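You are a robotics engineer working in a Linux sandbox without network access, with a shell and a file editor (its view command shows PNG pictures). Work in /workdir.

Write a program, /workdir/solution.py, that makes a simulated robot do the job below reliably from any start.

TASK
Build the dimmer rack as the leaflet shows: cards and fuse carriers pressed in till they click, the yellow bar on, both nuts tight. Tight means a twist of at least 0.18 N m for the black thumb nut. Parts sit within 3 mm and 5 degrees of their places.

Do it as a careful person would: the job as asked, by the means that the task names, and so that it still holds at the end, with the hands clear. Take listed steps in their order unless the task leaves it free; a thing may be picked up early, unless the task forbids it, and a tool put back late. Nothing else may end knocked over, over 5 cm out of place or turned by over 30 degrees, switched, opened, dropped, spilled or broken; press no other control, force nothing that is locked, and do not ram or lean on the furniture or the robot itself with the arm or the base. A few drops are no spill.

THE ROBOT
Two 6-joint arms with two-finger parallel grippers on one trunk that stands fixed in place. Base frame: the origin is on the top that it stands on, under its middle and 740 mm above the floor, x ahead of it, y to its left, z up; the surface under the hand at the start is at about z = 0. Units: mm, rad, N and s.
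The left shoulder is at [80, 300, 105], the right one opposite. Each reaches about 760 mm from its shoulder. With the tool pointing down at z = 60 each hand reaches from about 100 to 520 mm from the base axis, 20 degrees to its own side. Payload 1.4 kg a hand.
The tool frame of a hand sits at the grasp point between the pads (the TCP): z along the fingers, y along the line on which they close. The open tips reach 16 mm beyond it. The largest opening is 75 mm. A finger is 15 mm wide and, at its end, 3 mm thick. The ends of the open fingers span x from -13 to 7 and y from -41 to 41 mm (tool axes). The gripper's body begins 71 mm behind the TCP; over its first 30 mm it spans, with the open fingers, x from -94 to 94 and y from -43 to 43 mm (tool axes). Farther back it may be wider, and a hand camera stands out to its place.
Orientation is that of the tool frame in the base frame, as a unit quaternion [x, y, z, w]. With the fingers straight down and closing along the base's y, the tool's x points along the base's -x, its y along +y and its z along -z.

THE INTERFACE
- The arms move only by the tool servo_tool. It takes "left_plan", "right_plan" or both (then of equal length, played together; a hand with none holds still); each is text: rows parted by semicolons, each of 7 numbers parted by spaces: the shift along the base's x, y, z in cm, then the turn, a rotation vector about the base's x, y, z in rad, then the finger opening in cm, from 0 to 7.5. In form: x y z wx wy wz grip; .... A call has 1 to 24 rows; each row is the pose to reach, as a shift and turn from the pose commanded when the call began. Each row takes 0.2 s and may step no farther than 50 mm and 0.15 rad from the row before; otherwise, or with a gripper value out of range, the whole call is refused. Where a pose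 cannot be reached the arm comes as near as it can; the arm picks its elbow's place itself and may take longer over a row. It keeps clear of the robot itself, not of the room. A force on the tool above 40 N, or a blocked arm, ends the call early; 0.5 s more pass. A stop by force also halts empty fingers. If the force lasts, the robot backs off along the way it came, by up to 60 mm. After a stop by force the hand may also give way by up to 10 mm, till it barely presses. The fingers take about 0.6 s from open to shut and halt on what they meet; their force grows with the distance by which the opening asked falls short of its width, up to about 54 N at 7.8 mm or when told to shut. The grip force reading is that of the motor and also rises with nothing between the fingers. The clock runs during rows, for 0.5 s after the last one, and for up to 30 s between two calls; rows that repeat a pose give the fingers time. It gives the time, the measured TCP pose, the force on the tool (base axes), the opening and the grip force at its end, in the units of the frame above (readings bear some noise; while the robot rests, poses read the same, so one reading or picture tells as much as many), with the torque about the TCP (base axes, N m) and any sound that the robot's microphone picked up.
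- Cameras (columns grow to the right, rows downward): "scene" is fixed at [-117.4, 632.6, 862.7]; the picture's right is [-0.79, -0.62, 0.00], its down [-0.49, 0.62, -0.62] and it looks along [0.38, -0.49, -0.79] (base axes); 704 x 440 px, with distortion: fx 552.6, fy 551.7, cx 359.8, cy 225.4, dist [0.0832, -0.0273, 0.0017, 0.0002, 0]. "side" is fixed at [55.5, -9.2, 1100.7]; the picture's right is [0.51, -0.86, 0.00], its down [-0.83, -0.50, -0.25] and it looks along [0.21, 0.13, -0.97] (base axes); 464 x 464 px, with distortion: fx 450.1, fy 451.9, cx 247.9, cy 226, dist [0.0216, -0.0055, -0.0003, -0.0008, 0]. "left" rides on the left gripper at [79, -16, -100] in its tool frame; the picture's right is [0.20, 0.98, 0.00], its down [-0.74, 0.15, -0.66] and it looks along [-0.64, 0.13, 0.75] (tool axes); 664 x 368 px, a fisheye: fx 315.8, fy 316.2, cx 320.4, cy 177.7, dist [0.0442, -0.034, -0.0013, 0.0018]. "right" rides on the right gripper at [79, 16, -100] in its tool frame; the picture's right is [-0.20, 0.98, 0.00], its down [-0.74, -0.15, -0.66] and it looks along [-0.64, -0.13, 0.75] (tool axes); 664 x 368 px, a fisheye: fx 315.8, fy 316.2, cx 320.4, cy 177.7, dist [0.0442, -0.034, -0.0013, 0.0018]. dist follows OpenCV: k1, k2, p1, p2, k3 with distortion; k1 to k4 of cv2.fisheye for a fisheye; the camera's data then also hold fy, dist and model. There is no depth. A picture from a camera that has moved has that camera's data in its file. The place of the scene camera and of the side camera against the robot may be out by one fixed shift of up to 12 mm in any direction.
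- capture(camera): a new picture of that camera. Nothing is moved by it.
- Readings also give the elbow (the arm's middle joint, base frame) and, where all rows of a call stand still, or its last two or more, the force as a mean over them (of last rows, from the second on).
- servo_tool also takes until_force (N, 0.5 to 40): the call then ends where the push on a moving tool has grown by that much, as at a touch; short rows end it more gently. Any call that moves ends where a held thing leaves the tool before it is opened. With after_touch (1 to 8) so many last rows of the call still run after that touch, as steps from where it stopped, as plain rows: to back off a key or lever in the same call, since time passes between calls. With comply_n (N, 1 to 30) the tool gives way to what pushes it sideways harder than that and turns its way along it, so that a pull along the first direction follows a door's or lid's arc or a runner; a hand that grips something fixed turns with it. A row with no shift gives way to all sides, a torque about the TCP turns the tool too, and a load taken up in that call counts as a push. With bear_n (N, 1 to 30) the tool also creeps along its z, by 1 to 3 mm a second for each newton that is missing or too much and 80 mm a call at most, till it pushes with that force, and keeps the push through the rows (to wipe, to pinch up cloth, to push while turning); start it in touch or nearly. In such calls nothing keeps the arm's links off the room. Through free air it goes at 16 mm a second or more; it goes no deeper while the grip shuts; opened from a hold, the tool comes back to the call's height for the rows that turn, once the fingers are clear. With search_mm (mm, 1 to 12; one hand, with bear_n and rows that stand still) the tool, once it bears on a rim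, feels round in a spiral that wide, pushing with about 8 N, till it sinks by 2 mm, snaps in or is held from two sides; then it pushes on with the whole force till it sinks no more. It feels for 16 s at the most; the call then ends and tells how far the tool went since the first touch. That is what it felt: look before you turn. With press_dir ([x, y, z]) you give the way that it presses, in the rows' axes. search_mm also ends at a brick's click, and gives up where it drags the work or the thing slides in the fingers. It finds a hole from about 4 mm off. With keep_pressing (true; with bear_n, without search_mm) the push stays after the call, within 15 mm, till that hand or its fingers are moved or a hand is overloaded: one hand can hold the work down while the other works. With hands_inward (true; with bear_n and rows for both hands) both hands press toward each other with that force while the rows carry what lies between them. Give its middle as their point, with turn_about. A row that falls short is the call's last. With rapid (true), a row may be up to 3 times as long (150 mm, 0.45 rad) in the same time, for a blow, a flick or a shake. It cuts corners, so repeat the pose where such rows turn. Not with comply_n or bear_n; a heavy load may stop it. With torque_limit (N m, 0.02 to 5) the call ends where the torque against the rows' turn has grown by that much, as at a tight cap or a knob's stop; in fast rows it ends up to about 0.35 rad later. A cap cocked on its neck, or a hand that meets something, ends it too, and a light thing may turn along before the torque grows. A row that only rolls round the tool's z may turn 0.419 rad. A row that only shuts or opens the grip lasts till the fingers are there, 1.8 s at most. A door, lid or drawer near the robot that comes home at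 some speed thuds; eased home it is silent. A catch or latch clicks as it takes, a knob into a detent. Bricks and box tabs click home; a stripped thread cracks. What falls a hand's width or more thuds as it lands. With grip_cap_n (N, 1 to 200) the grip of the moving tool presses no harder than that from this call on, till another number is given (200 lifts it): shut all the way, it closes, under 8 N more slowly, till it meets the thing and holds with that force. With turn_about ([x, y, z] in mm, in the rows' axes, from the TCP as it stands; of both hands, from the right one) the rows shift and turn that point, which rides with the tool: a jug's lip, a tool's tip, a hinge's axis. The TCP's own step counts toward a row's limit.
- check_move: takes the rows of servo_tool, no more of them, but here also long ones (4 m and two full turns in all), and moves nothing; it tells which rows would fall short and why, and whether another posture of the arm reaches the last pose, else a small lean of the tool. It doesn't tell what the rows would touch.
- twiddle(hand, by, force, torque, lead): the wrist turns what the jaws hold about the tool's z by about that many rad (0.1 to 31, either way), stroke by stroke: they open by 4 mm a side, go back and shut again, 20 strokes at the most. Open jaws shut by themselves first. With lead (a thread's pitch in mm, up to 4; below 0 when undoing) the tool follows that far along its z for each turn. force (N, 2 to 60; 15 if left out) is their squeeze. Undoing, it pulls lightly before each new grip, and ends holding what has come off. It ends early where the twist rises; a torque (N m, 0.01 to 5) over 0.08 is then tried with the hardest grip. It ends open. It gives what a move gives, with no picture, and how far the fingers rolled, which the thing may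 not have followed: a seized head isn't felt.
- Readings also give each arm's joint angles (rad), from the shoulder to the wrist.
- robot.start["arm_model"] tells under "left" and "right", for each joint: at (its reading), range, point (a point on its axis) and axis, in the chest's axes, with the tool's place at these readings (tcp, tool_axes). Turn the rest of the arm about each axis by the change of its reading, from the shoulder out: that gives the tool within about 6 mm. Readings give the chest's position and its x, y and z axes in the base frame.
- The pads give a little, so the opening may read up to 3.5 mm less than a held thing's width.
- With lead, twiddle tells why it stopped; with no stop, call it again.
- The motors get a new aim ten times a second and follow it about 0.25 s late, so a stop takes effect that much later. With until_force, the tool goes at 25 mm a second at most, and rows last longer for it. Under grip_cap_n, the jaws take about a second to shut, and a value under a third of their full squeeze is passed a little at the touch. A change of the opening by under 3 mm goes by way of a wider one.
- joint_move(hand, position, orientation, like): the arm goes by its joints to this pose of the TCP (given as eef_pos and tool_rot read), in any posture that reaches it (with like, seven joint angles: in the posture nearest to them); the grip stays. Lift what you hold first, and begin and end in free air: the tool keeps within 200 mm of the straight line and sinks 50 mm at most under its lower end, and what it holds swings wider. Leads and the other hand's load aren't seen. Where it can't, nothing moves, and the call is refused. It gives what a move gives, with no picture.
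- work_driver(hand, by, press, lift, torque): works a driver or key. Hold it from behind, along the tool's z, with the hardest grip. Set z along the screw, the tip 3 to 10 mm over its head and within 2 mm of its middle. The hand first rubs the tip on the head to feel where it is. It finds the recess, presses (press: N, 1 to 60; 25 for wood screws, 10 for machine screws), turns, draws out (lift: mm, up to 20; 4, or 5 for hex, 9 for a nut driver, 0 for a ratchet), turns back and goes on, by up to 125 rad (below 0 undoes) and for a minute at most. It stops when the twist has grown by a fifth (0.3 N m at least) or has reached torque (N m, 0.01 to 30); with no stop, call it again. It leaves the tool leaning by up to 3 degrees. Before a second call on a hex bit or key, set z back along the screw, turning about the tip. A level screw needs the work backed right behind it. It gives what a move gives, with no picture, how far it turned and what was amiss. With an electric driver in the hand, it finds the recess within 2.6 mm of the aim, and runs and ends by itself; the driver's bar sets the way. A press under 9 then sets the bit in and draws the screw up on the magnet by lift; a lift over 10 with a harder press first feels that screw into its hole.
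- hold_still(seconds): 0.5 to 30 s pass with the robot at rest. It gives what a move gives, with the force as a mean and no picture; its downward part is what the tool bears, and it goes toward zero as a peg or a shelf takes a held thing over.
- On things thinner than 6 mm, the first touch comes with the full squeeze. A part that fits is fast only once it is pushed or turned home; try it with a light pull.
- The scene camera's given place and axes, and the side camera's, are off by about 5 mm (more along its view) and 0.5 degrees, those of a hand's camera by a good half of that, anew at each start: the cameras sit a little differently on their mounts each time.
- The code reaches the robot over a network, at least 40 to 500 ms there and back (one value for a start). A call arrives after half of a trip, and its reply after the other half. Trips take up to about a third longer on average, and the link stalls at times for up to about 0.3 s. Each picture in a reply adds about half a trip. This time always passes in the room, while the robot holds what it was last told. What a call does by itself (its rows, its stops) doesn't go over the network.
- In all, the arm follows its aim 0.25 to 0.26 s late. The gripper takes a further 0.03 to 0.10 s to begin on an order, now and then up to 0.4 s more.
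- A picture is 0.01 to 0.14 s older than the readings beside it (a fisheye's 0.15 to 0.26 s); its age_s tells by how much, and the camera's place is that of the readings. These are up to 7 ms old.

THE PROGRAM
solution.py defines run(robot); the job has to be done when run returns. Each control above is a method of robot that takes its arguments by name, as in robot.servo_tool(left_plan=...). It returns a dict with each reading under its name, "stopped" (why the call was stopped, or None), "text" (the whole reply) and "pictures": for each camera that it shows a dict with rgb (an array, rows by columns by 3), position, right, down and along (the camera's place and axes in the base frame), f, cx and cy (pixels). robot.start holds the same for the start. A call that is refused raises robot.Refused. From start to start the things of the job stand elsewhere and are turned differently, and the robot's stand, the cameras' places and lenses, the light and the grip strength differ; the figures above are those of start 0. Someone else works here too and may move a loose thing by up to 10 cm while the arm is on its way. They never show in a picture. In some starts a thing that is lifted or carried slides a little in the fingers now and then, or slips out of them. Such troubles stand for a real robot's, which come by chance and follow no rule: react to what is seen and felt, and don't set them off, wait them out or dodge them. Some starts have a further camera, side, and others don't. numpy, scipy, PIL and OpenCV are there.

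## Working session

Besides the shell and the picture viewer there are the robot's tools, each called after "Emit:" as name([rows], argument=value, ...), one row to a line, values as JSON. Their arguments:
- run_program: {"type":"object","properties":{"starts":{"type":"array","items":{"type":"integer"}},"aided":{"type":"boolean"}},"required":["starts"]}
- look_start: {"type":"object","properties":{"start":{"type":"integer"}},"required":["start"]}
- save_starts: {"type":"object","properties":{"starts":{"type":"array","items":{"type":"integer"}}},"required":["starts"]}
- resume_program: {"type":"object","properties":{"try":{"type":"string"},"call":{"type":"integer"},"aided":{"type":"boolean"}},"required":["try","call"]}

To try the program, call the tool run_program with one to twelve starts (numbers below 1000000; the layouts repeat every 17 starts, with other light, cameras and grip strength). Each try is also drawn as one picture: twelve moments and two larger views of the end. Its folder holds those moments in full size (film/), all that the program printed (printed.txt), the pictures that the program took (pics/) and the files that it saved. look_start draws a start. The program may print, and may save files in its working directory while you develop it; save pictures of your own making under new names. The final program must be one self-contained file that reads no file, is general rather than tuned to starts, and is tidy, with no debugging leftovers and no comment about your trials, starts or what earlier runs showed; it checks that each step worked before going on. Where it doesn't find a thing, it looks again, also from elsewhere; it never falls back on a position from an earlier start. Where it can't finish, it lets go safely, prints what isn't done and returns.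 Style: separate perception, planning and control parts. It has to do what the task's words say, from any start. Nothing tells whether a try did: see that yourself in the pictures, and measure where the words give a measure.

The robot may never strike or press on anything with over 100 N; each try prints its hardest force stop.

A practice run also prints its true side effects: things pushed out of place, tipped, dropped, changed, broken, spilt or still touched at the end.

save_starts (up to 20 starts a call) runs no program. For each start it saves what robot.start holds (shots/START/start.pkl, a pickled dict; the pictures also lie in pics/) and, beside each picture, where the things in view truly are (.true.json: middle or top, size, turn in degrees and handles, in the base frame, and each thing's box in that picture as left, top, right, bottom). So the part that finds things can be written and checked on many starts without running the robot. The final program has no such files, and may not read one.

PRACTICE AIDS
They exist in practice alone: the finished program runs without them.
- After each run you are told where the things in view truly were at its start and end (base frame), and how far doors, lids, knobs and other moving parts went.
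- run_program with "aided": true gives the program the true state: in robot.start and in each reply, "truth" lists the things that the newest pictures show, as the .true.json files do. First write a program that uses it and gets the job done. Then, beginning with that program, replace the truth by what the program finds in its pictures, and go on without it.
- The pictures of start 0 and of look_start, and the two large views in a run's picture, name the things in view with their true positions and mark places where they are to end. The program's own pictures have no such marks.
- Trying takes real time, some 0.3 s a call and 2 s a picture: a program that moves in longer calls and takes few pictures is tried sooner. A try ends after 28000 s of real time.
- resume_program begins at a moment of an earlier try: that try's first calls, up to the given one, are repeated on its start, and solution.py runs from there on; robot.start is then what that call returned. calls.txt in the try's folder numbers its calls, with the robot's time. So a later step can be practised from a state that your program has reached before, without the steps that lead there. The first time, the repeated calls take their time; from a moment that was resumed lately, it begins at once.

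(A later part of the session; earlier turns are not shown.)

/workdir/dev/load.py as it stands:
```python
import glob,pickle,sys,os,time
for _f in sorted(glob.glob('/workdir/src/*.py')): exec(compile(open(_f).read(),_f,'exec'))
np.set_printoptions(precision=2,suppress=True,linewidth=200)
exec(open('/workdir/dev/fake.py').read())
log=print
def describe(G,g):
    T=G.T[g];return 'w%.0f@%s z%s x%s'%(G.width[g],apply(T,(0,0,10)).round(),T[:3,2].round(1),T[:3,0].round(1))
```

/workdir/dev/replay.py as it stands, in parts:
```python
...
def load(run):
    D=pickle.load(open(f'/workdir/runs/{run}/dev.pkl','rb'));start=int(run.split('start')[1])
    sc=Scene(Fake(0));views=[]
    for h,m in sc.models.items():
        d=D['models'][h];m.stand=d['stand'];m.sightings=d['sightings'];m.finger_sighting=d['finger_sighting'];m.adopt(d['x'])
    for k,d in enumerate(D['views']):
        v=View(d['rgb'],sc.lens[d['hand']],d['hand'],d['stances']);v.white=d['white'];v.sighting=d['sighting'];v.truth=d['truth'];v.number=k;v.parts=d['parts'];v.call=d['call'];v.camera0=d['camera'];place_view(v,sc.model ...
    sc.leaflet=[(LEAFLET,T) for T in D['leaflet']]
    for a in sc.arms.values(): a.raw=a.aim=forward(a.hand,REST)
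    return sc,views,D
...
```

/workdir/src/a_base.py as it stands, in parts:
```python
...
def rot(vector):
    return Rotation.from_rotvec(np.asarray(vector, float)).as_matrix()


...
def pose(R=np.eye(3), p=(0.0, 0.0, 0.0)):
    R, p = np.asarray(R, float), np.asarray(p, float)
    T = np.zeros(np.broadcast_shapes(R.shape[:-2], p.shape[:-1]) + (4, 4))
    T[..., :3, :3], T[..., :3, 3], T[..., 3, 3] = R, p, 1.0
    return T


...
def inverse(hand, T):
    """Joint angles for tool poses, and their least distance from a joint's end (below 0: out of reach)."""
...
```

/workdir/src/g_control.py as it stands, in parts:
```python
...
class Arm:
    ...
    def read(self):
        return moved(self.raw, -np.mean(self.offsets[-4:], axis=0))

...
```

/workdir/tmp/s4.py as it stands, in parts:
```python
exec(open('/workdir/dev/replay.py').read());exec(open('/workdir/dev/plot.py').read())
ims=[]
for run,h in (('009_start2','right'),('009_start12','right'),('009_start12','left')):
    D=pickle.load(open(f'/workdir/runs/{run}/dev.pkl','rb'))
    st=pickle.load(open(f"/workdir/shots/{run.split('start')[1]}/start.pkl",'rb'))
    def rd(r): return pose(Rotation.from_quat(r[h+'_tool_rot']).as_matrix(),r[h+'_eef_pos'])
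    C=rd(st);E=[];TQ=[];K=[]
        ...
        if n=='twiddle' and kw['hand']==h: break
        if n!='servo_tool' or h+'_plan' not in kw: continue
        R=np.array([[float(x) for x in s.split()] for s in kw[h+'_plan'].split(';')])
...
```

View /workdir/tmp/a.png

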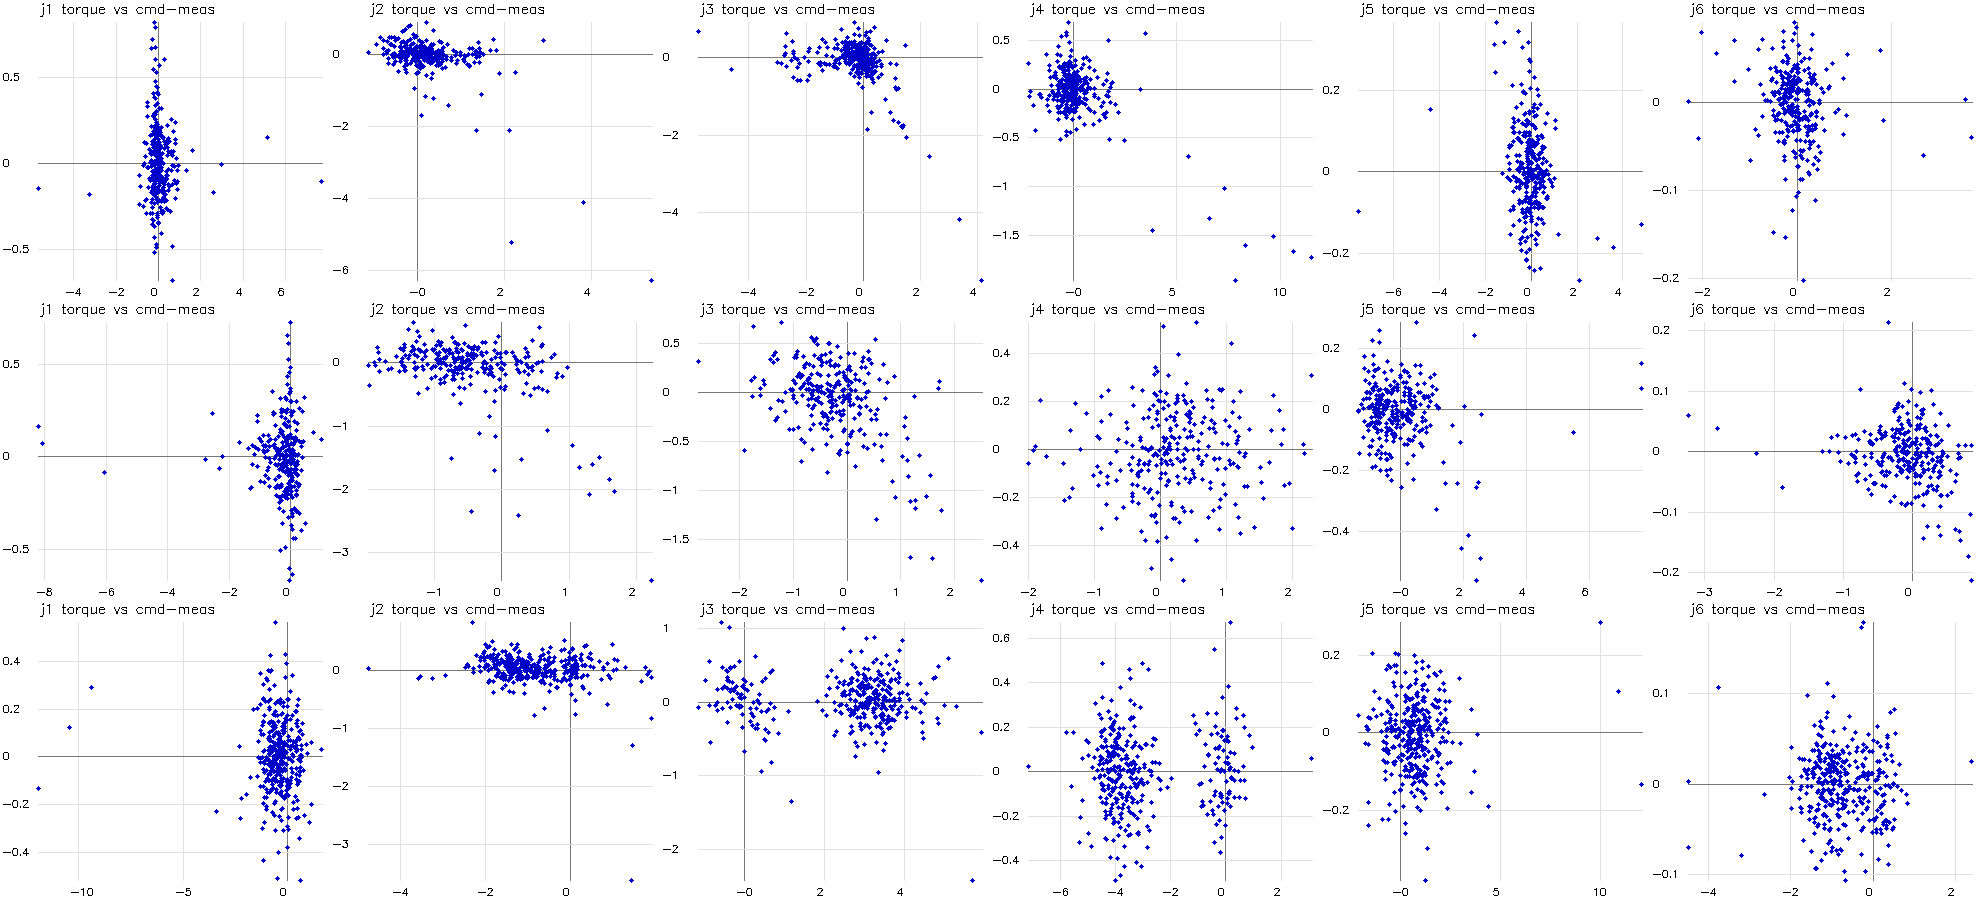

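```bash
cd /workdir && cat > tmp/s5.py <<'EOF'
exec(open('/workdir/dev/replay.py').read())
for run,h in (('009_start12','left'),('009_start2','left'),('009_start12','right')):
    D=pickle.load(open(f'/workdir/runs/{run}/dev.pkl','rb'))
    st=pickle.load(open(f"/workdir/shots/{run.split('start')[1]}/start.pkl",'rb'))
    def rd(r): return pose(Rotation.from_quat(r[h+'_tool_rot']).as_matrix(),r[h+'_eef_pos'])
    C=rd(st);last=np.zeros(3)
    for k,(n,kw,r) in enumerate(D['calls']):
        if n=='twiddle' and kw['hand']==h: break
        if n!='servo_tool' or h+'_plan' not in kw: continue
        R=np.array([[float(x) for x in s.split()] for s in kw[h+'_plan'].split(';')])
        C=pose(rot(R[:,3:6])@C[:3,:3],C[:3,3]+R[:,:3]*10)[-1]
        d=C[:3,3]-rd(r)[:3,3]
        if np.linalg.norm(d-last)>8: print(run,h,k,len(R),d,rd(r)[:3,3],r[h+'_force'],np.degrees(inverse(h,C)[0]),repr(r['text'].split('1.0]]')[-1][:200]))
        last=d
EOF
python3 tmp/s5.py | cut -c1-330; sed -n '/c11[0-9] /p' runs/009_start12/dev.txt | cut -c1-200
```

```text
009_start12 left 103 5 [ 0.25 -0.05  3.27] [320.2  23.5 120.9] [0.5, -0.6, 0.5] [-62.77   1.08  26.14  26.93  48.68 -43.03] ''
009_start12 left 138 7 [ 0.73 -2.88  3.94] [102.6  -3.5  66. ] [-0.3, 0.5, -0.3] [-78.97   8.18  17.68  52.77  -8.2   10.07] ''
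009_start12 left 283 7 [-1.44 -2.29 -5.41] [499.7 325.1  69.3] [-0.5, 0.5, -2.0] [  2.02  37.51 -22.33  63.78   8.01 -21.28] ''
009_start12 left 513 10 [ -1.28  -0.36 -32.15] [266.8 -22.5  87.5] [-0.2, 2.9, 10.2] [-55.82  13.04  16.97  35.25  -5.88   7.44] ''
009_start12 left 516 2 [  1.12  -4.06 -10.65] [264.4 -18.8  66. ] [-0.2, 0.7, 0.7] [-55.82  13.04  16.97  35.25  -5.88   7.44] ''
009_start2 left 57 7 [ 0.73 -3.66  6.84] [232.9 -83.6  87.8] [-0.6, 0.6, -0.9] [-71.18  15.51   7.25  37.69   6.64  27.5 ] ''
009_start2 left 116 6 [ 2.78 -2.42  6.49] [244.3 119.9  96.3] [0.3, -0.2, -1.1] [-29.26 -39.43  59.69  30.69  -8.46 -95.56] ''
009_start2 left 296 6 [ 1.46 -0.65 -5.88] [350.4 -17.4 131.4] [0.3, -1.7, 3.1] [-56.65  17.07  -0.07  46.26  35.17 -48.29] ''
009_start2 left 300 5 [-0.89 -0.8   3.23] [330.3 -17.  149. ] [0.3, 0.9, -0.6] [-59.52  14.66  -3.23  53.54  36.38 -51.39] ''
009_start2 left 840 4 [ 2.18 -2.32  2.34] [454.9 103.3  45. ] [1.5, -0.6, -0.2] [ -20.02   38.65  -19.04   71.68   -2.9  -104.2 ] '\nstops so far: 1, the hardest at 40 N'
009_start12 right 176 6 [ -4.37   8.26 -30.72] [352.5  50.6 196.3] [-1.2, -2.3, 8.0] [ 58.03  27.26 -25.39  64.48 -30.42  51.66] ''
009_start12 right 177 15 [ -4.2   13.73 -75.81] [351.6  46.1 193.4] [0.4, 0.5, 0.0] [ 58.19  26.08 -12.68  53.03 -30.48  51.83] "\nstopped in row 10 (right hand): the force on the tool changed by as much as was asked; the commanded pose now lies on the row's line, as far along as the tool got"
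009_start12 right 269 6 [ -2.43  12.15 -79.4 ] [354.4  -8.3 131.8] [-1.9, -0.2, 4.8] [ 53.34  19.97  10.72  35.62 -29.01  46.41] ''
009_start12 right 273 5 [ -4.36  10.82 -65.52] [333.8  -7.  144.7] [0.4, -0.4, -1.0] [ 56.09  16.06   9.46  42.2  -29.97  49.34] ''
009_start12 right 342 6 [ -2.82  11.9  -77.75] [355.6 -38.2 131.6] [-0.4, -0.5, 4.6] [ 50.2   14.51  17.82  32.16 -27.36  43.1 ] ''
009_start12 right 346 5 [ -4.3   11.14 -65.39] [334.7 -37.6 146.2] [0.7, -0.6, -0.3] [ 52.99  10.24  16.53  39.05 -28.41  46.  ] ''
009_start12 right 385 10 [ -3.36  11.17 -82.61] [252.7  73.3  83.9] [-0.7, -0.1, 6.2] [ 65.03  32.65   0.11  46.02 -16.32  62.29] ''
009_start12 right 389 5 [ -4.28  10.16 -65.88] [239.7  72.   99.3] [1.1, -0.1, 0.0] [ 66.63  29.07  -1.93  52.09 -16.55  63.93] ''
009_start12 right 427 10 [ -2.38  11.87 -79.69] [256.1  18.2  84. ] [-0.8, -1.2, 7.0] [60.02 19.95 19.35 29.7  -0.6  -1.45] ''
009_start12 right 431 5 [ -2.73  11.21 -66.81] [250.1   5.4 103. ] [-0.3, 0.7, -0.2] [59.83 14.32 19.02 35.69 -0.55 -1.63] ''
[317 c110 v34 cpu29]     servo_tool left {'left_plan': 3} t 262.6 F [0.5, -0.2, 0.7] gap 27.0 0.1  
[317 c110 v34 cpu29]          settle [ 0.61 -0.51  0.18] [-0.17  0.21 -0.19  0.04  0.28 -0.34]
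[319 c111 v34 cpu29]     servo_tool left {'left_plan': 7, 'until_force': 12} t 264.9 F [1.3, 0.9, 1.0] gap 27.0 0.1  
[319 c111 v34 cpu29]          settle [-0.35 -0.04  0.37] [ 0.18 -0.35  0.31 -0.3  -0.34 -0.2 ]
[321 c112 v34 cpu29]     servo_tool left {'left_plan': 2} t 266.4 F [-0.5, -0.6, -0.4] gap 11.4 56.8  
[321 c112 v34 cpu29]       gripped power card width 11.2 gap 11.4 off [-0.46  1.37 -0.51 -0.43 -0.44 -0.47]
[326 c113 v34 cpu29]     servo_tool left {'left_plan': 7} t 268.7 F [-1.6, -0.3, -2.0] gap 11.4 57.0  
[328 c114 v35 cpu29]       look left share 0.92 off [-0.4  -0.56  0.46  0.11 -0.03  0.11]
[328 c114 v35 cpu29]       locate power card gain 1.64 share 0.75 cells 961 by [-0.07 -0.51 -0.13 -0.63 -0.   -0.28]
[328 c114 v35 cpu29]   route power card [ -8.16 249.76  93.06] held left fit cost 0.1 w11@[11.  0. 89.] z[ 0.8  0.  -0.6] x[-0.6  0.  -0.8] False [-20.4   60.02 117.65]
[333 c115 v35 cpu29]     servo_tool left {'left_plan': 11} t 272.6 F [0.2, 0.4, -0.8] gap 11.4 56.6  
[340 c116 v35 cpu30]     servo_tool right {'right_plan': 21} t 278.6 F [0.1, 0.8, 0.1] gap 75.0 0.1  
[342 c117 v36 cpu30]       look right share 0.75 off [ 0.96  0.75 -0.06 -0.01  0.34  0.22]
[344 c118 v37 cpu30]       look left share 0.87 off [ 1.4  -0.17  0.49  0.12 -0.18  0.01]
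[344 c118 v37 cpu31]       locate power card gain 0.53 share 0.71 cells 2790 by [-0.08  0.74 -0.18  0.11  0.42  0.12]
[344 c118 v37 cpu31]       again  power card gain 0.53 share 0.71 cells 2790 by [-0.08  0.74 -0.18  0.11  0.42  0.12]
[344 c118 v37 cpu31] LOST power card
[349 c119 v37 cpu31]     servo_tool left {'left_plan': 10} t 283.2 F [0.0, -0.8, 0.8] gap 75.0 0.0  
```

```bash
cd /workdir; ls; wc -l src/*.py dev/*.py; cat src/a_base.py src/b_shapes.py
```

```text
dev
pics
runs
shots
solution.py
src
start0
tmp
   172 src/a_base.py
   248 src/b_shapes.py
   265 src/c_view.py
   162 src/d_calib.py
   178 src/d_find.py
   135 src/e_scene.py
   135 src/f_plan.py
   240 src/f_plan2.py
   119 src/g_control.py
   349 src/h_job.py
    84 dev/ba.py
     6 dev/build.py
    30 dev/ex1.py
    24 dev/ex2.py
    16 dev/ex3.py
    66 dev/explore_common.py
    19 dev/fake.py
    28 dev/findtest.py
    35 dev/gauge.py
    21 dev/geo.py
    34 dev/geofit.py
    37 dev/hooks.py
    23 dev/kfit.py
    22 dev/layouts.py
     7 dev/load.py
    30 dev/mos.py
    41 dev/mosaic.py
    16 dev/partdata.py
    15 dev/plot.py
    29 dev/replay.py
    10 dev/sheet.py
    39 dev/train.py
  2635 total
import functools
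import math

import cv2
import numpy as np
from scipy import ndimage
from scipy.sparse.csgraph import dijkstra
from scipy.spatial import ConvexHull
from scipy.spatial.transform import Rotation

# =====================================================================================
# Geometry helpers (mm, rad; poses are 4 x 4 matrices)
# =====================================================================================

EX, EY, EZ = np.eye(3)
ORIGIN = np.eye(4)
HANDS = ("left", "right")


def other_hand(hand):
    return "right" if hand == "left" else "left"


def unit(v):
    v = np.asarray(v, float)
    return v / np.maximum(np.linalg.norm(v, axis=-1, keepdims=True), 1e-12)


def rot(vector):
    return Rotation.from_rotvec(np.asarray(vector, float)).as_matrix()


def rotvec(matrix):
    return Rotation.from_matrix(matrix).as_rotvec()


def pose(R=np.eye(3), p=(0.0, 0.0, 0.0)):
    R, p = np.asarray(R, float), np.asarray(p, float)
    T = np.zeros(np.broadcast_shapes(R.shape[:-2], p.shape[:-1]) + (4, 4))
    T[..., :3, :3], T[..., :3, 3], T[..., 3, 3] = R, p, 1.0
    return T


def shift(x=0.0, y=0.0, z=0.0):
    return pose(p=(x, y, z))


def spin(axis, angle):
    return pose(rot(np.multiply.outer(angle, axis)))


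def inv(T):
    R = np.swapaxes(T[..., :3, :3], -1, -2)
    return pose(R, -(R @ T[..., :3, 3:])[..., 0])


def apply(T, points):
    """Points (n x 3) moved by a pose, or by each of a stack of poses."""
    points = np.asarray(points, float)
    if points.ndim == 1:
        return T[..., :3, :3] @ points + T[..., :3, 3]
    return points @ np.swapaxes(T[..., :3, :3], -1, -2) + T[..., None, :3, 3]


def moved(T, by):
    """The pose shifted along the axes that it is given in."""
    return pose(T[..., :3, :3], T[..., :3, 3] + by)


def small(step):
    """The pose for a shift and a rotation vector, given as six numbers."""
    step = np.asarray(step, float)
    return pose(rot(step[..., 3:].reshape(-1, 3)).reshape(step.shape[:-1] + (3, 3)), step[..., :3])


def six(T):
    return np.concatenate([T[..., :3, 3], rotvec(T[..., :3, :3].reshape(-1, 3, 3)).reshape(T.shape[:-2] + (3,))], -1)


def frame(z, y_hint):
    """Axes with the given z and a y as near to the hint as can be."""
    z = unit(z)
    x = unit(np.cross(y_hint, z))
    return np.stack([x, np.cross(z, x), np.broadcast_to(z, x.shape)], axis=-1)


def gap_between(A, B):
    """Distance and angle between two poses."""
    cosine = ((A[..., :3, :3] * B[..., :3, :3]).sum(axis=(-1, -2)) - 1) / 2
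    return np.linalg.norm(A[..., :3, 3] - B[..., :3, 3], axis=-1), np.arccos(np.clip(cosine, -1, 1))


def blend(A, B, share):
    turn = rotvec(B[:3, :3] @ A[:3, :3].T)
    share = np.asarray(share, float)
    return pose(rot(np.multiply.outer(share, turn)) @ A[:3, :3],
                A[:3, 3] + np.multiply.outer(share, B[:3, 3] - A[:3, 3]))


# =====================================================================================
# Arm kinematics. Both arms use one convention: yaw, three pitches, wrist yaw, roll.
# =====================================================================================

ARM_BASE = {"left": np.array([60.0, 300.0, 105.0]), "right": np.array([60.0, -300.0, 105.0])}
SHOULDER_OUT, UPPER_ARM, FOREARM, WRIST_LINK = 20.0, 264.0, (245.0, 60.0), 74.0
WRIST_TO_TCP = np.array([44.0, 0.0, 166.3])
TOOL_AT_ZERO = np.array([[0.0, 0.0, 1.0], [0.0, 1.0, 0.0], [-1.0, 0.0, 0.0]])
JOINT_LOW = np.array([-2.5, -1.5359, -1.5359, -1.5359, -1.5359, -2.0595])
JOINT_HIGH = np.array([2.5, 2.0595, 1.4835, 1.5359, 1.5359, 2.0595])


def axis_turn(axis, angle):
    c, s = np.cos(angle), np.sin(angle)
    i, j = (axis + 1) % 3, (axis + 2) % 3
    R = np.zeros(np.shape(angle) + (3, 3))
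    R[..., axis, axis], R[..., i, i], R[..., j, j], R[..., i, j], R[..., j, i] = 1.0, c, c, -s, s
    return R


def arm_chain(hand, q):
    """Shoulder, elbow, forearm end and wrist points, the joint axes and the tool's pose."""
    q = np.asarray(q, float)
    R1 = axis_turn(2, q[..., 0])
    R2 = R1 @ axis_turn(1, q[..., 1])
    R3 = R2 @ axis_turn(1, q[..., 2])
    R4 = R3 @ axis_turn(1, q[..., 3])
    R5 = R4 @ axis_turn(2, q[..., 4])
    tool = R5 @ axis_turn(0, q[..., 5]) @ TOOL_AT_ZERO
    shoulder = ARM_BASE[hand] + SHOULDER_OUT * R1[..., 0]
    elbow = shoulder + UPPER_ARM * R2[..., 2]
    fore = elbow + FOREARM[0] * R3[..., 0] + FOREARM[1] * R3[..., 2]
    wrist = fore + WRIST_LINK * R4[..., 0]
    points = np.stack([shoulder, elbow, fore, wrist], axis=-2)
    axes = np.stack([R1[..., 2], R1[..., 1], R1[..., 1], R1[..., 1], R4[..., 2], R5[..., 0]], axis=-2)
    return points, axes, pose(tool, wrist + tool @ WRIST_TO_TCP)


def forward(hand, q):
    return arm_chain(hand, q)[2]


def inverse(hand, T):
    """Joint angles for tool poses, and their least distance from a joint's end (below 0: out of reach)."""
    R = T[..., :3, :3]
    wrist = T[..., :3, 3] - R @ WRIST_TO_TCP - ARM_BASE[hand]
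    yaw = np.arctan2(wrist[..., 1], wrist[..., 0])
    M = axis_turn(2, -yaw) @ R @ TOOL_AT_ZERO.T
    wrist_yaw = np.arcsin(np.clip(M[..., 1, 0], -1, 1))
    pitch = np.arctan2(-M[..., 2, 0], M[..., 0, 0])
    pitch = np.where(pitch < -2.0, pitch + 2 * math.pi, pitch)
    roll = np.arctan2(-M[..., 1, 2], M[..., 1, 1])
    out = np.hypot(wrist[..., 0], wrist[..., 1]) - SHOULDER_OUT - WRIST_LINK * np.cos(pitch)
    up = wrist[..., 2] + WRIST_LINK * np.sin(pitch)
    span, fore = np.hypot(out, up), math.hypot(*FOREARM)
    cosine = (span ** 2 - UPPER_ARM ** 2 - fore ** 2) / (2 * UPPER_ARM * fore)
    bend = np.arccos(np.clip(cosine, -1, 1))
    shoulder = np.arctan2(out, up) - np.arctan2(fore * np.sin(bend), UPPER_ARM + fore * np.cos(bend))
    elbow = bend - math.atan2(FOREARM[0], FOREARM[1])
    q = np.stack([yaw, shoulder, elbow, pitch - shoulder - elbow, wrist_yaw, roll], axis=-1)
    margin = np.minimum(q - JOINT_LOW, JOINT_HIGH - q).min(axis=-1)
    return q, np.minimum(margin, np.where(cosine > 0.9, 3.0 * (0.96 - cosine), 1.0))


def gravity_torques(hand, q):
    """The torques (N m) with which the arm's own weight loads its joints."""
    points, axes, tool = arm_chain(hand, q)
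    shoulder, elbow, fore, wrist = np.moveaxis(points, -2, 0)
    weights = [(11.8, (shoulder + elbow) / 2), (9.8, (elbow + fore) / 2), (3.9, fore), (3.9, wrist),
               (7.8, apply(tool, (30.0, 0.0, -100.0)))]
    levers = [sum(weight * (at - pivot) for weight, at in weights[first:]) for pivot, first in
              zip((shoulder, shoulder, elbow, fore, wrist, wrist), (0, 0, 1, 3, 4, 4))]
    return (np.cross(np.stack(levers, axis=-2), -EZ) * axes).sum(axis=-1) / 1000


# =====================================================================================
# Shapes of the kit, the bench and the robot, as unions of convex solids.
# The world frame lies on the bench under the middle of the kitting board, x ahead, z up.
# =====================================================================================

BOARD, MAT, GREY, BLACK, BLUE, RED, GREEN, PCB, YELLOW, GOLD, ORANGE, PINK, METAL, HOLE, ANY = range(15)


class Solid:
    """A convex solid. Its corners give its faces and edges; the top face may have a colour of its own."""

    def __init__(self, corners, colour, top=None, round_=False, traced=True):
        self.corners, self.traced = np.asarray(corners, float), traced
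        planes = ConvexHull(self.corners).equations
        self.planes = planes[np.sort(np.unique(planes.round(4) + 0.0, axis=0, return_index=True)[1])]
        self.on_face = np.abs(self.corners @ self.planes[:, :3].T + self.planes[:, 3]).T < 1e-3
        self.colours = np.where(self.planes[:, 2] > 0.99, colour if top is None else top, colour)
        self.edges = []
        for i, j in zip(*np.where(np.triu(self.on_face.astype(int) @ self.on_face.T, 1) == 2)):
            a, b = self.corners[self.on_face[i] & self.on_face[j]]
            smooth = round_ and self.planes[i, :3] @ self.planes[j, :3] > 0.8
            self.edges.append((a, b, self.planes[i, :3], self.planes[j, :3], smooth))

    def surface(self, step, rng):
        """Points spread over the faces: place, normal, colour and the area that each stands for."""
        rows = []
        for plane, on, colour in zip(self.planes, self.on_face, self.colours):
            corners = self.corners[on]
            along = max((corners[k] - corners[k - 1] for k in range(len(corners))), key=np.linalg.norm)
            along = min((b - a for a, b, n1, n2, _ in self.edges if max(n1 @ plane[:3], n2 @ plane[:3]) > 0.999),
                        key=lambda edge: -abs(unit(edge) @ along))
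            axes = frame(plane[:3], along)
            flat = corners @ axes
            low, size = flat.min(axis=0), np.ptp(flat, axis=0)
            counts = np.maximum(np.round(size[:2] / step), 1).astype(int)
            grid = (np.stack(np.meshgrid(*map(np.arange, counts)), -1).reshape(-1, 2)
                    + rng.uniform(0.15, 0.85, (counts.prod(), 2)))
            points = (low + np.c_[grid * size[:2] / counts, np.zeros(len(grid))]) @ axes.T
            inside = (points @ self.planes[:, :3].T + self.planes[:, 3]).max(axis=1) < 1e-2
            rows += [(*p, *plane[:3], colour, size[0] * size[1] / len(grid)) for p in points[inside]]
        return rows


def box(x, y, z, colour, **more):
    return Solid([(a, b, c) for a in x for b in y for c in z], colour, **more)


def cylinder(x, y, radius, z, colour, sides=16, **more):
    angles = np.arange(sides) * 2 * math.pi / sides
    radius *= 2 / (1 + math.cos(math.pi / sides))
    return Solid([(x + radius * math.cos(a), y + radius * math.sin(a), c) for a in angles for c in z],
                 colour, round_=True, **more)


class Body:
    """A rigid thing: its solids, points along its edges, and rays and distances against it."""

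    def __init__(self, solids, edge_step=4.0):
        self.solids = solids
        self.planes = np.concatenate([s.planes for s in solids]).astype(np.float32)
        self.colours = np.concatenate([s.colours for s in solids])
        self.first = np.cumsum([0] + [len(s.planes) for s in solids])
        self.low = np.array([s.corners.min(axis=0) for s in solids])
        self.high = np.array([s.corners.max(axis=0) for s in solids])
        self.corners = np.concatenate([s.corners for s in solids])
        self.middle = (self.low.min(axis=0) + self.high.max(axis=0)) / 2
        self.radius = np.linalg.norm(self.corners - self.middle, axis=1).max()
        rows = np.zeros((0, 13))
        for a, b, n1, n2, smooth in (edge for s in solids if s.traced for edge in s.edges):
            count = max(int(round(np.linalg.norm(b - a) / edge_step)), 1)
            points = a + np.outer((np.arange(count) + 0.5) / count, b - a)
            rows = np.r_[rows, np.c_[points, np.tile(np.r_[unit(b - a), n1, n2, smooth], (count, 1))]]
        rows = rows[self.distance(rows[:, :3] + 0.2 * (rows[:, 6:9] + rows[:, 9:12]), 2.0) > 0]
        self.edge, self.tangent, self.smooth = rows[:, :3], rows[:, 3:6], rows[:, 12] > 0
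        self.sides = rows[:, 6:12].reshape(-1, 2, 3)

    def distance(self, points, within=60.0):
        """Signed distance of points from the body (never too large), at most the given bound."""
        flat = np.asarray(points, np.float32).reshape(-1, 3)
        best = np.full(len(flat), within, np.float32)
        if len(flat):
            x, y, z = np.ascontiguousarray(flat.T)
            low, high = self.low - within, self.high + within
            for k in np.where(((low < flat.max(axis=0)) & (high > flat.min(axis=0))).all(axis=1))[0]:
                near = np.flatnonzero((z < high[k, 2]) & (y > low[k, 1]) & (y < high[k, 1])
                                      & (x > low[k, 0]) & (x < high[k, 0]) & (z > low[k, 2]))
                planes = self.planes[self.first[k]:self.first[k + 1]]
                outside = planes[:, :3] @ flat[near].T + planes[:, 3:]
                if len(planes) == 6:
                    depth = np.linalg.norm(np.maximum(outside, 0), axis=0) + np.minimum(outside.max(axis=0), 0)
                else:
                    depth = outside.max(axis=0)
                best[near] = np.minimum(best[near], depth)
        return best.reshape(np.shape(points)[:-1])

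    def cast(self, origin, rays):
        """How far unit rays from one point go till they meet the body, and which face they meet."""
        depth, face = np.full(len(rays), np.inf), np.zeros(len(rays), int)
        rays = np.asarray(rays, np.float32)
        to_solid = (self.low + self.high) / 2 - origin
        spare = (to_solid ** 2).sum(axis=1) - ((self.high - self.low) ** 2).sum(axis=1) / 4
        aimed = to_solid.astype(np.float32) @ rays.T > np.where(spare > 0, np.sqrt(abs(spare)), -np.inf)[:, None]
        for k in np.where(aimed.any(axis=1))[0]:
            near = np.flatnonzero(aimed[k])
            planes = self.planes[self.first[k]:self.first[k + 1]]
            slope = planes[:, :3] @ rays[near].T + 1e-12
            reach = -(planes[:, :3] @ origin + planes[:, 3])[:, None] / slope
            entry = np.where(slope < 0, reach, -np.inf)
            enters = entry.max(axis=0)
            hit = (enters > 0) & (enters < np.where(slope > 0, reach, np.inf).min(axis=0)) & (enters < depth[near])
            depth[near[hit]], face[near[hit]] = enters[hit], self.first[k] + entry[:, hit].argmax(axis=0)
        return depth, face


class Skin:
    """Points on the outside of a body, and the area that each shows when seen from each of many sides."""

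    def __init__(self, body, step, keep=None):
        rng = np.random.default_rng(0)
        rows = np.array([row for solid in body.solids for row in solid.surface(step, rng)])
        rows = rows[body.distance(rows[:, :3] + 0.3 * rows[:, 3:6], 2.0) > 0]
        rows = np.float32(rows if keep is None else rows[keep(rows[:, :3], rows[:, 3:6], rows[:, 7])])
        self.points, self.normals, self.colours = rows[:, :3], rows[:, 3:6], rows[:, 6].astype(np.int32)
        height, around = np.linspace(-0.995, 0.995, 200), np.arange(200) * 2.39996
        self.sides = np.c_[np.sqrt(1 - height ** 2)[:, None] * np.c_[np.cos(around), np.sin(around)], height]
        eyes = body.middle + 2000 * self.sides
        self.middle, self.areas = body.middle, rows[:, 7] * np.array(
            [body.cast(eye, unit(self.points + 0.3 * self.normals - eye))[0]
             > np.linalg.norm(self.points - eye, axis=1) - 2 for eye in eyes])


SLOT_X, SLOT_Y, SEAT_Z = -24.0, (60.0, 30.0, 0.0, -30.0, -60.0), 22.0
RACK_TOP, GUIDE_TOP = 102.5, 100.0
STUDS, STUD_TOP = ((-68.0, 104.5), (-68.0, -104.5)), 123.0
SOCKETS, SOCKET_TOP = ((-112.0, 50.0), (-112.0, 0.0), (-112.0, -50.0)), 52.0
BOARD_TOP = 8.0
HANDLE, HANDLE_HALF = np.array([10.0, 0.0, 90.0]), np.array([21.7, 5.6, 10.0])


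def fixture_solids():
    """The kitting board with its holders, and the rack's case on it."""
    solids = [box((-150, 150), (-380, 380), (0, BOARD_TOP), BLACK, top=BOARD),
              box((-132, 32), (-120, 120), (BOARD_TOP, 19), GREY),
              box((-130, -80), (-100, 100), (18, 28), GREY),
              box((-80, -76), (-80, 80), (18, GUIDE_TOP), GREY, top=METAL),
              box((28, 32), (-80, 80), (18, GUIDE_TOP), GREY, top=METAL),
              box((-76, 28), (-80, 80), (18, 20), PCB, traced=False)]
    for side in (1, -1):
        solids.append(box((-80, 32), (79.5 * side, 120 * side), (18, RACK_TOP), GREY))
        for x in ((-139, -112), (13, 39)):
            solids.append(box(x, (101 * side, 127 * side), (BOARD_TOP, 14), GREY, traced=False))
    solids += [cylinder(x, y, 2.5, (RACK_TOP, STUD_TOP), METAL, sides=8) for x, y in STUDS]
    solids += [cylinder(x, y, 10, (28, SOCKET_TOP), BLACK) for x, y in SOCKETS]
    solids += [box(x, (y + side * 4, y + side * 8), (20, GUIDE_TOP), METAL)
               for y in SLOT_Y for side in (1, -1) for x in ((-76, -70.5), (22.5, 28))]
    solids += [box((x - 6, x + 6), (y - 6.6, y + 6.6), (BOARD_TOP, 44), GREY)
               for y in (310, 250, 190, -190, -250) for x in (45, -55)]
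    solids += [box((-134, -106), (y - 4, y + 4), (BOARD_TOP, 22), GREY, traced=False) for y in (182, 322)]
    solids += [cylinder(-115, y, 11, (BOARD_TOP, 32), PINK) for y in (-265, -305, -345)]
    solids += [cylinder(-115, y, 2.5, (BOARD_TOP, 20), GREY, sides=8, traced=False) for y in (-165, -220)]
    return solids


def card_solids(colour, *components):
    """A card upright: x along its plate, y out of its solder side, z up from the end of its connector."""
    return [box((-50, 50), (-0.9, 0.9), (8, 78), PCB),
            box((-36, 12), (-1.2, 1.2), (0, 8), GOLD),
            box((-56, 56), (-13, 13), (78, 80), colour),
            box(*zip(HANDLE - HANDLE_HALF, HANDLE + HANDLE_HALF), colour),
            *(box(x, (-height, -0.9), z, tint, traced=False) for x, z, height, tint in components)]


FIXTURE = Body(fixture_solids(), edge_step=6.0)
ROOM = Body([box((-425, 425), (-600, 600), (-200, 0), MAT, traced=False),
             box((425, 900), (-1200, 1200), (-200, 1500), ANY, traced=False),
             box((-1200, 900), (-1200, -600), (-200, 1500), ANY, traced=False),
             box((-425, 425), (610, 1400), (-200, 120), ANY, traced=False),
             box((130, 425), (610, 1400), (0, 280), ANY, traced=False)])
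LEAFLET = Body([Solid([(x, y, z) for y in (-210, 210) for x, z in ((-96, 0), (96, 0), (96, 265))],
                      ANY, traced=False)])
SHAPES = {
    "power card": Body(card_solids(RED, ((-34, -2), (30, 58), 12.5, BLUE), ((6, 32), (38, 50), 12, BLACK))),
    "control card": Body(card_solids(GREEN, ((-36, 36), (22, 62), 4, ANY))),
    "triac card": Body(card_solids(BLUE, ((-31, -9), (39, 61), 11, ORANGE), ((-30, -10), (22, 30), 9, YELLOW),
                                   ((7, 33), (35, 60), 11, BLACK))),
    "fuse carrier": Body([cylinder(0, 0, 8, (22, 39.9), BLACK), cylinder(0, 0, 6.4, (39.9, 40), ORANGE),
                          cylinder(0, 0, 3.4, (5, 22), METAL, sides=8), cylinder(0, 0, 2.6, (0, 5), METAL, sides=8)],
                         edge_step=2.5),
    "nut": Body([cylinder(0, 0, 12.8, (5, 14.95), BLACK, sides=20), cylinder(0, 0, 7, (0.05, 5), BLACK, sides=12),
                 cylinder(0, 0, 3, (0, 15), HOLE, sides=12)], edge_step=2.5),
    "bar": Body([box((-7, 7), (-118, 118), (0, 10), YELLOW)]
                + [cylinder(0, y, 3.5, (-0.05, 10.05), HOLE, sides=12) for y in (105, -105)]),
}
CARDS, ROUND = ("power card", "control card", "triac card"), ("fuse carrier", "nut")
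KIT = {"control card": 1, "power card": 1, "triac card": 3, "bar": 1, "fuse carrier": 3, "nut": 2}

# The gripper in the tool's axes. A finger by levels: z, back, front and thickness.
FULL_OPENING, TIP, REACH = 75.0, 13.0, 14.0
FINGER_LEVELS = np.array([(TIP, -6.5, 6.5, 2.0), (-15, -28.5, 7.8, 6.3), (-44, -54, 9.5, 18), (-66, -92, 13, 30)])
LEFT_MOUNT = pose(frame((-0.643, 0.133, 0.7541), (-0.7385, 0.153, -0.6567)), (79.0, -16.3, -100.4))
MOUNT = {"left": LEFT_MOUNT, "right": np.diag([1, -1, 1, 1.0]) @ LEFT_MOUNT @ np.diag([-1, 1, 1, 1.0])}


def finger_solids(side, out=0.0, grow=0.0, colour=ANY):
    return [Solid([(x, (y + out) * side, z + grow * (z == TIP)) for z, back, front, thick in FINGER_LEVELS[k:k + 2]
                   for x in (back - grow, front + grow) for y in (-grow, thick + grow)], colour, traced=k == 0)
            for k in range(3)]


@functools.cache
def gripper_balls(hand, opening):
    """Balls (x, y, z, radius) that fill the gripper of a hand, or of either one."""
    balls, z = [], REACH - 1.5
    while z > -62:
        back, front, thick = (np.interp(-z, -FINGER_LEVELS[:, 0], FINGER_LEVELS[:, k]) for k in (1, 2, 3))
        radius = max(thick / 2 + 0.3, 1.5)
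        count = int(math.ceil((front - back - 2 * radius) / (1.3 * radius + 3))) + 1
        balls += [(x, side * (opening / 2 + radius), z, radius)
                  for x in np.linspace(back + radius, front - radius, count) for side in (1, -1)]
        z -= 0.8 * radius + 3
    y = MOUNT[hand][1, 3] if hand else 0.0
    balls += [(x, b, -76, 17) for x in (-78, -56, -33, -10) for b in (-33, -11, 11, 33)]
    balls += [(-44, 0, c, 34) for c in (-108, -138, -168)] + [(x, y / 2, -112, 13) for x in (0, 20, 40, 60)]
    return np.array(balls + [(82, y + b, -110, 20) for b in (-7, 7)])


FINGERS = {side: Body(finger_solids(side, grow=0.7)) for side in (1, -1)}
OPEN_FINGERS = Body([s for side in (1, -1) for s in finger_solids(side, FULL_OPENING / 2, colour=BLACK)], 1.5)
PALM = Body([box((-92, 14), (-47, 47), (-90, -58), ANY), box((-78, -10), (-34, 34), (-200, -90), ANY)])
CAMERA_ARM = Body([box((-10, 66), (-20, 20), (-122, -102), ANY), box((62, 100), (-40, 40), (-128, -92), ANY)])
LINKS = [Body([box((-45, 45), (-42, 42), (-42, length + 42), ANY)])
         for length in (UPPER_ARM, math.hypot(*FOREARM), WRIST_LINK, 45.0)]
STAND = Body([cylinder(0, 0, 48, (0, 80), ANY, sides=10), box((-160, 32), (-32, 32), (80, 900), ANY)]
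             + [solid for x, y, _ in ARM_BASE.values() for solid in (
                 box((x - 38, x + 38), (y - 102, y + 102), (0, 6), ANY), cylinder(x, y, 42, (0, 135), ANY, sides=10))])


def gripper_things(tool, gap):
    return [(PALM, tool)] + [(FINGERS[side], tool @ shift(y=side * gap / 2)) for side in (1, -1)]


def link_ends(hand, q):
    """Both ends of each link of the arm, the pitch axis, and the tool's pose."""
    points, axes, tool = arm_chain(hand, q)
    motor = points[..., 3:, :] + 45.0 * axes[..., 4:5, :]
    return points, np.concatenate([points[..., 1:, :], motor], axis=-2), axes[..., 1, :], tool
```

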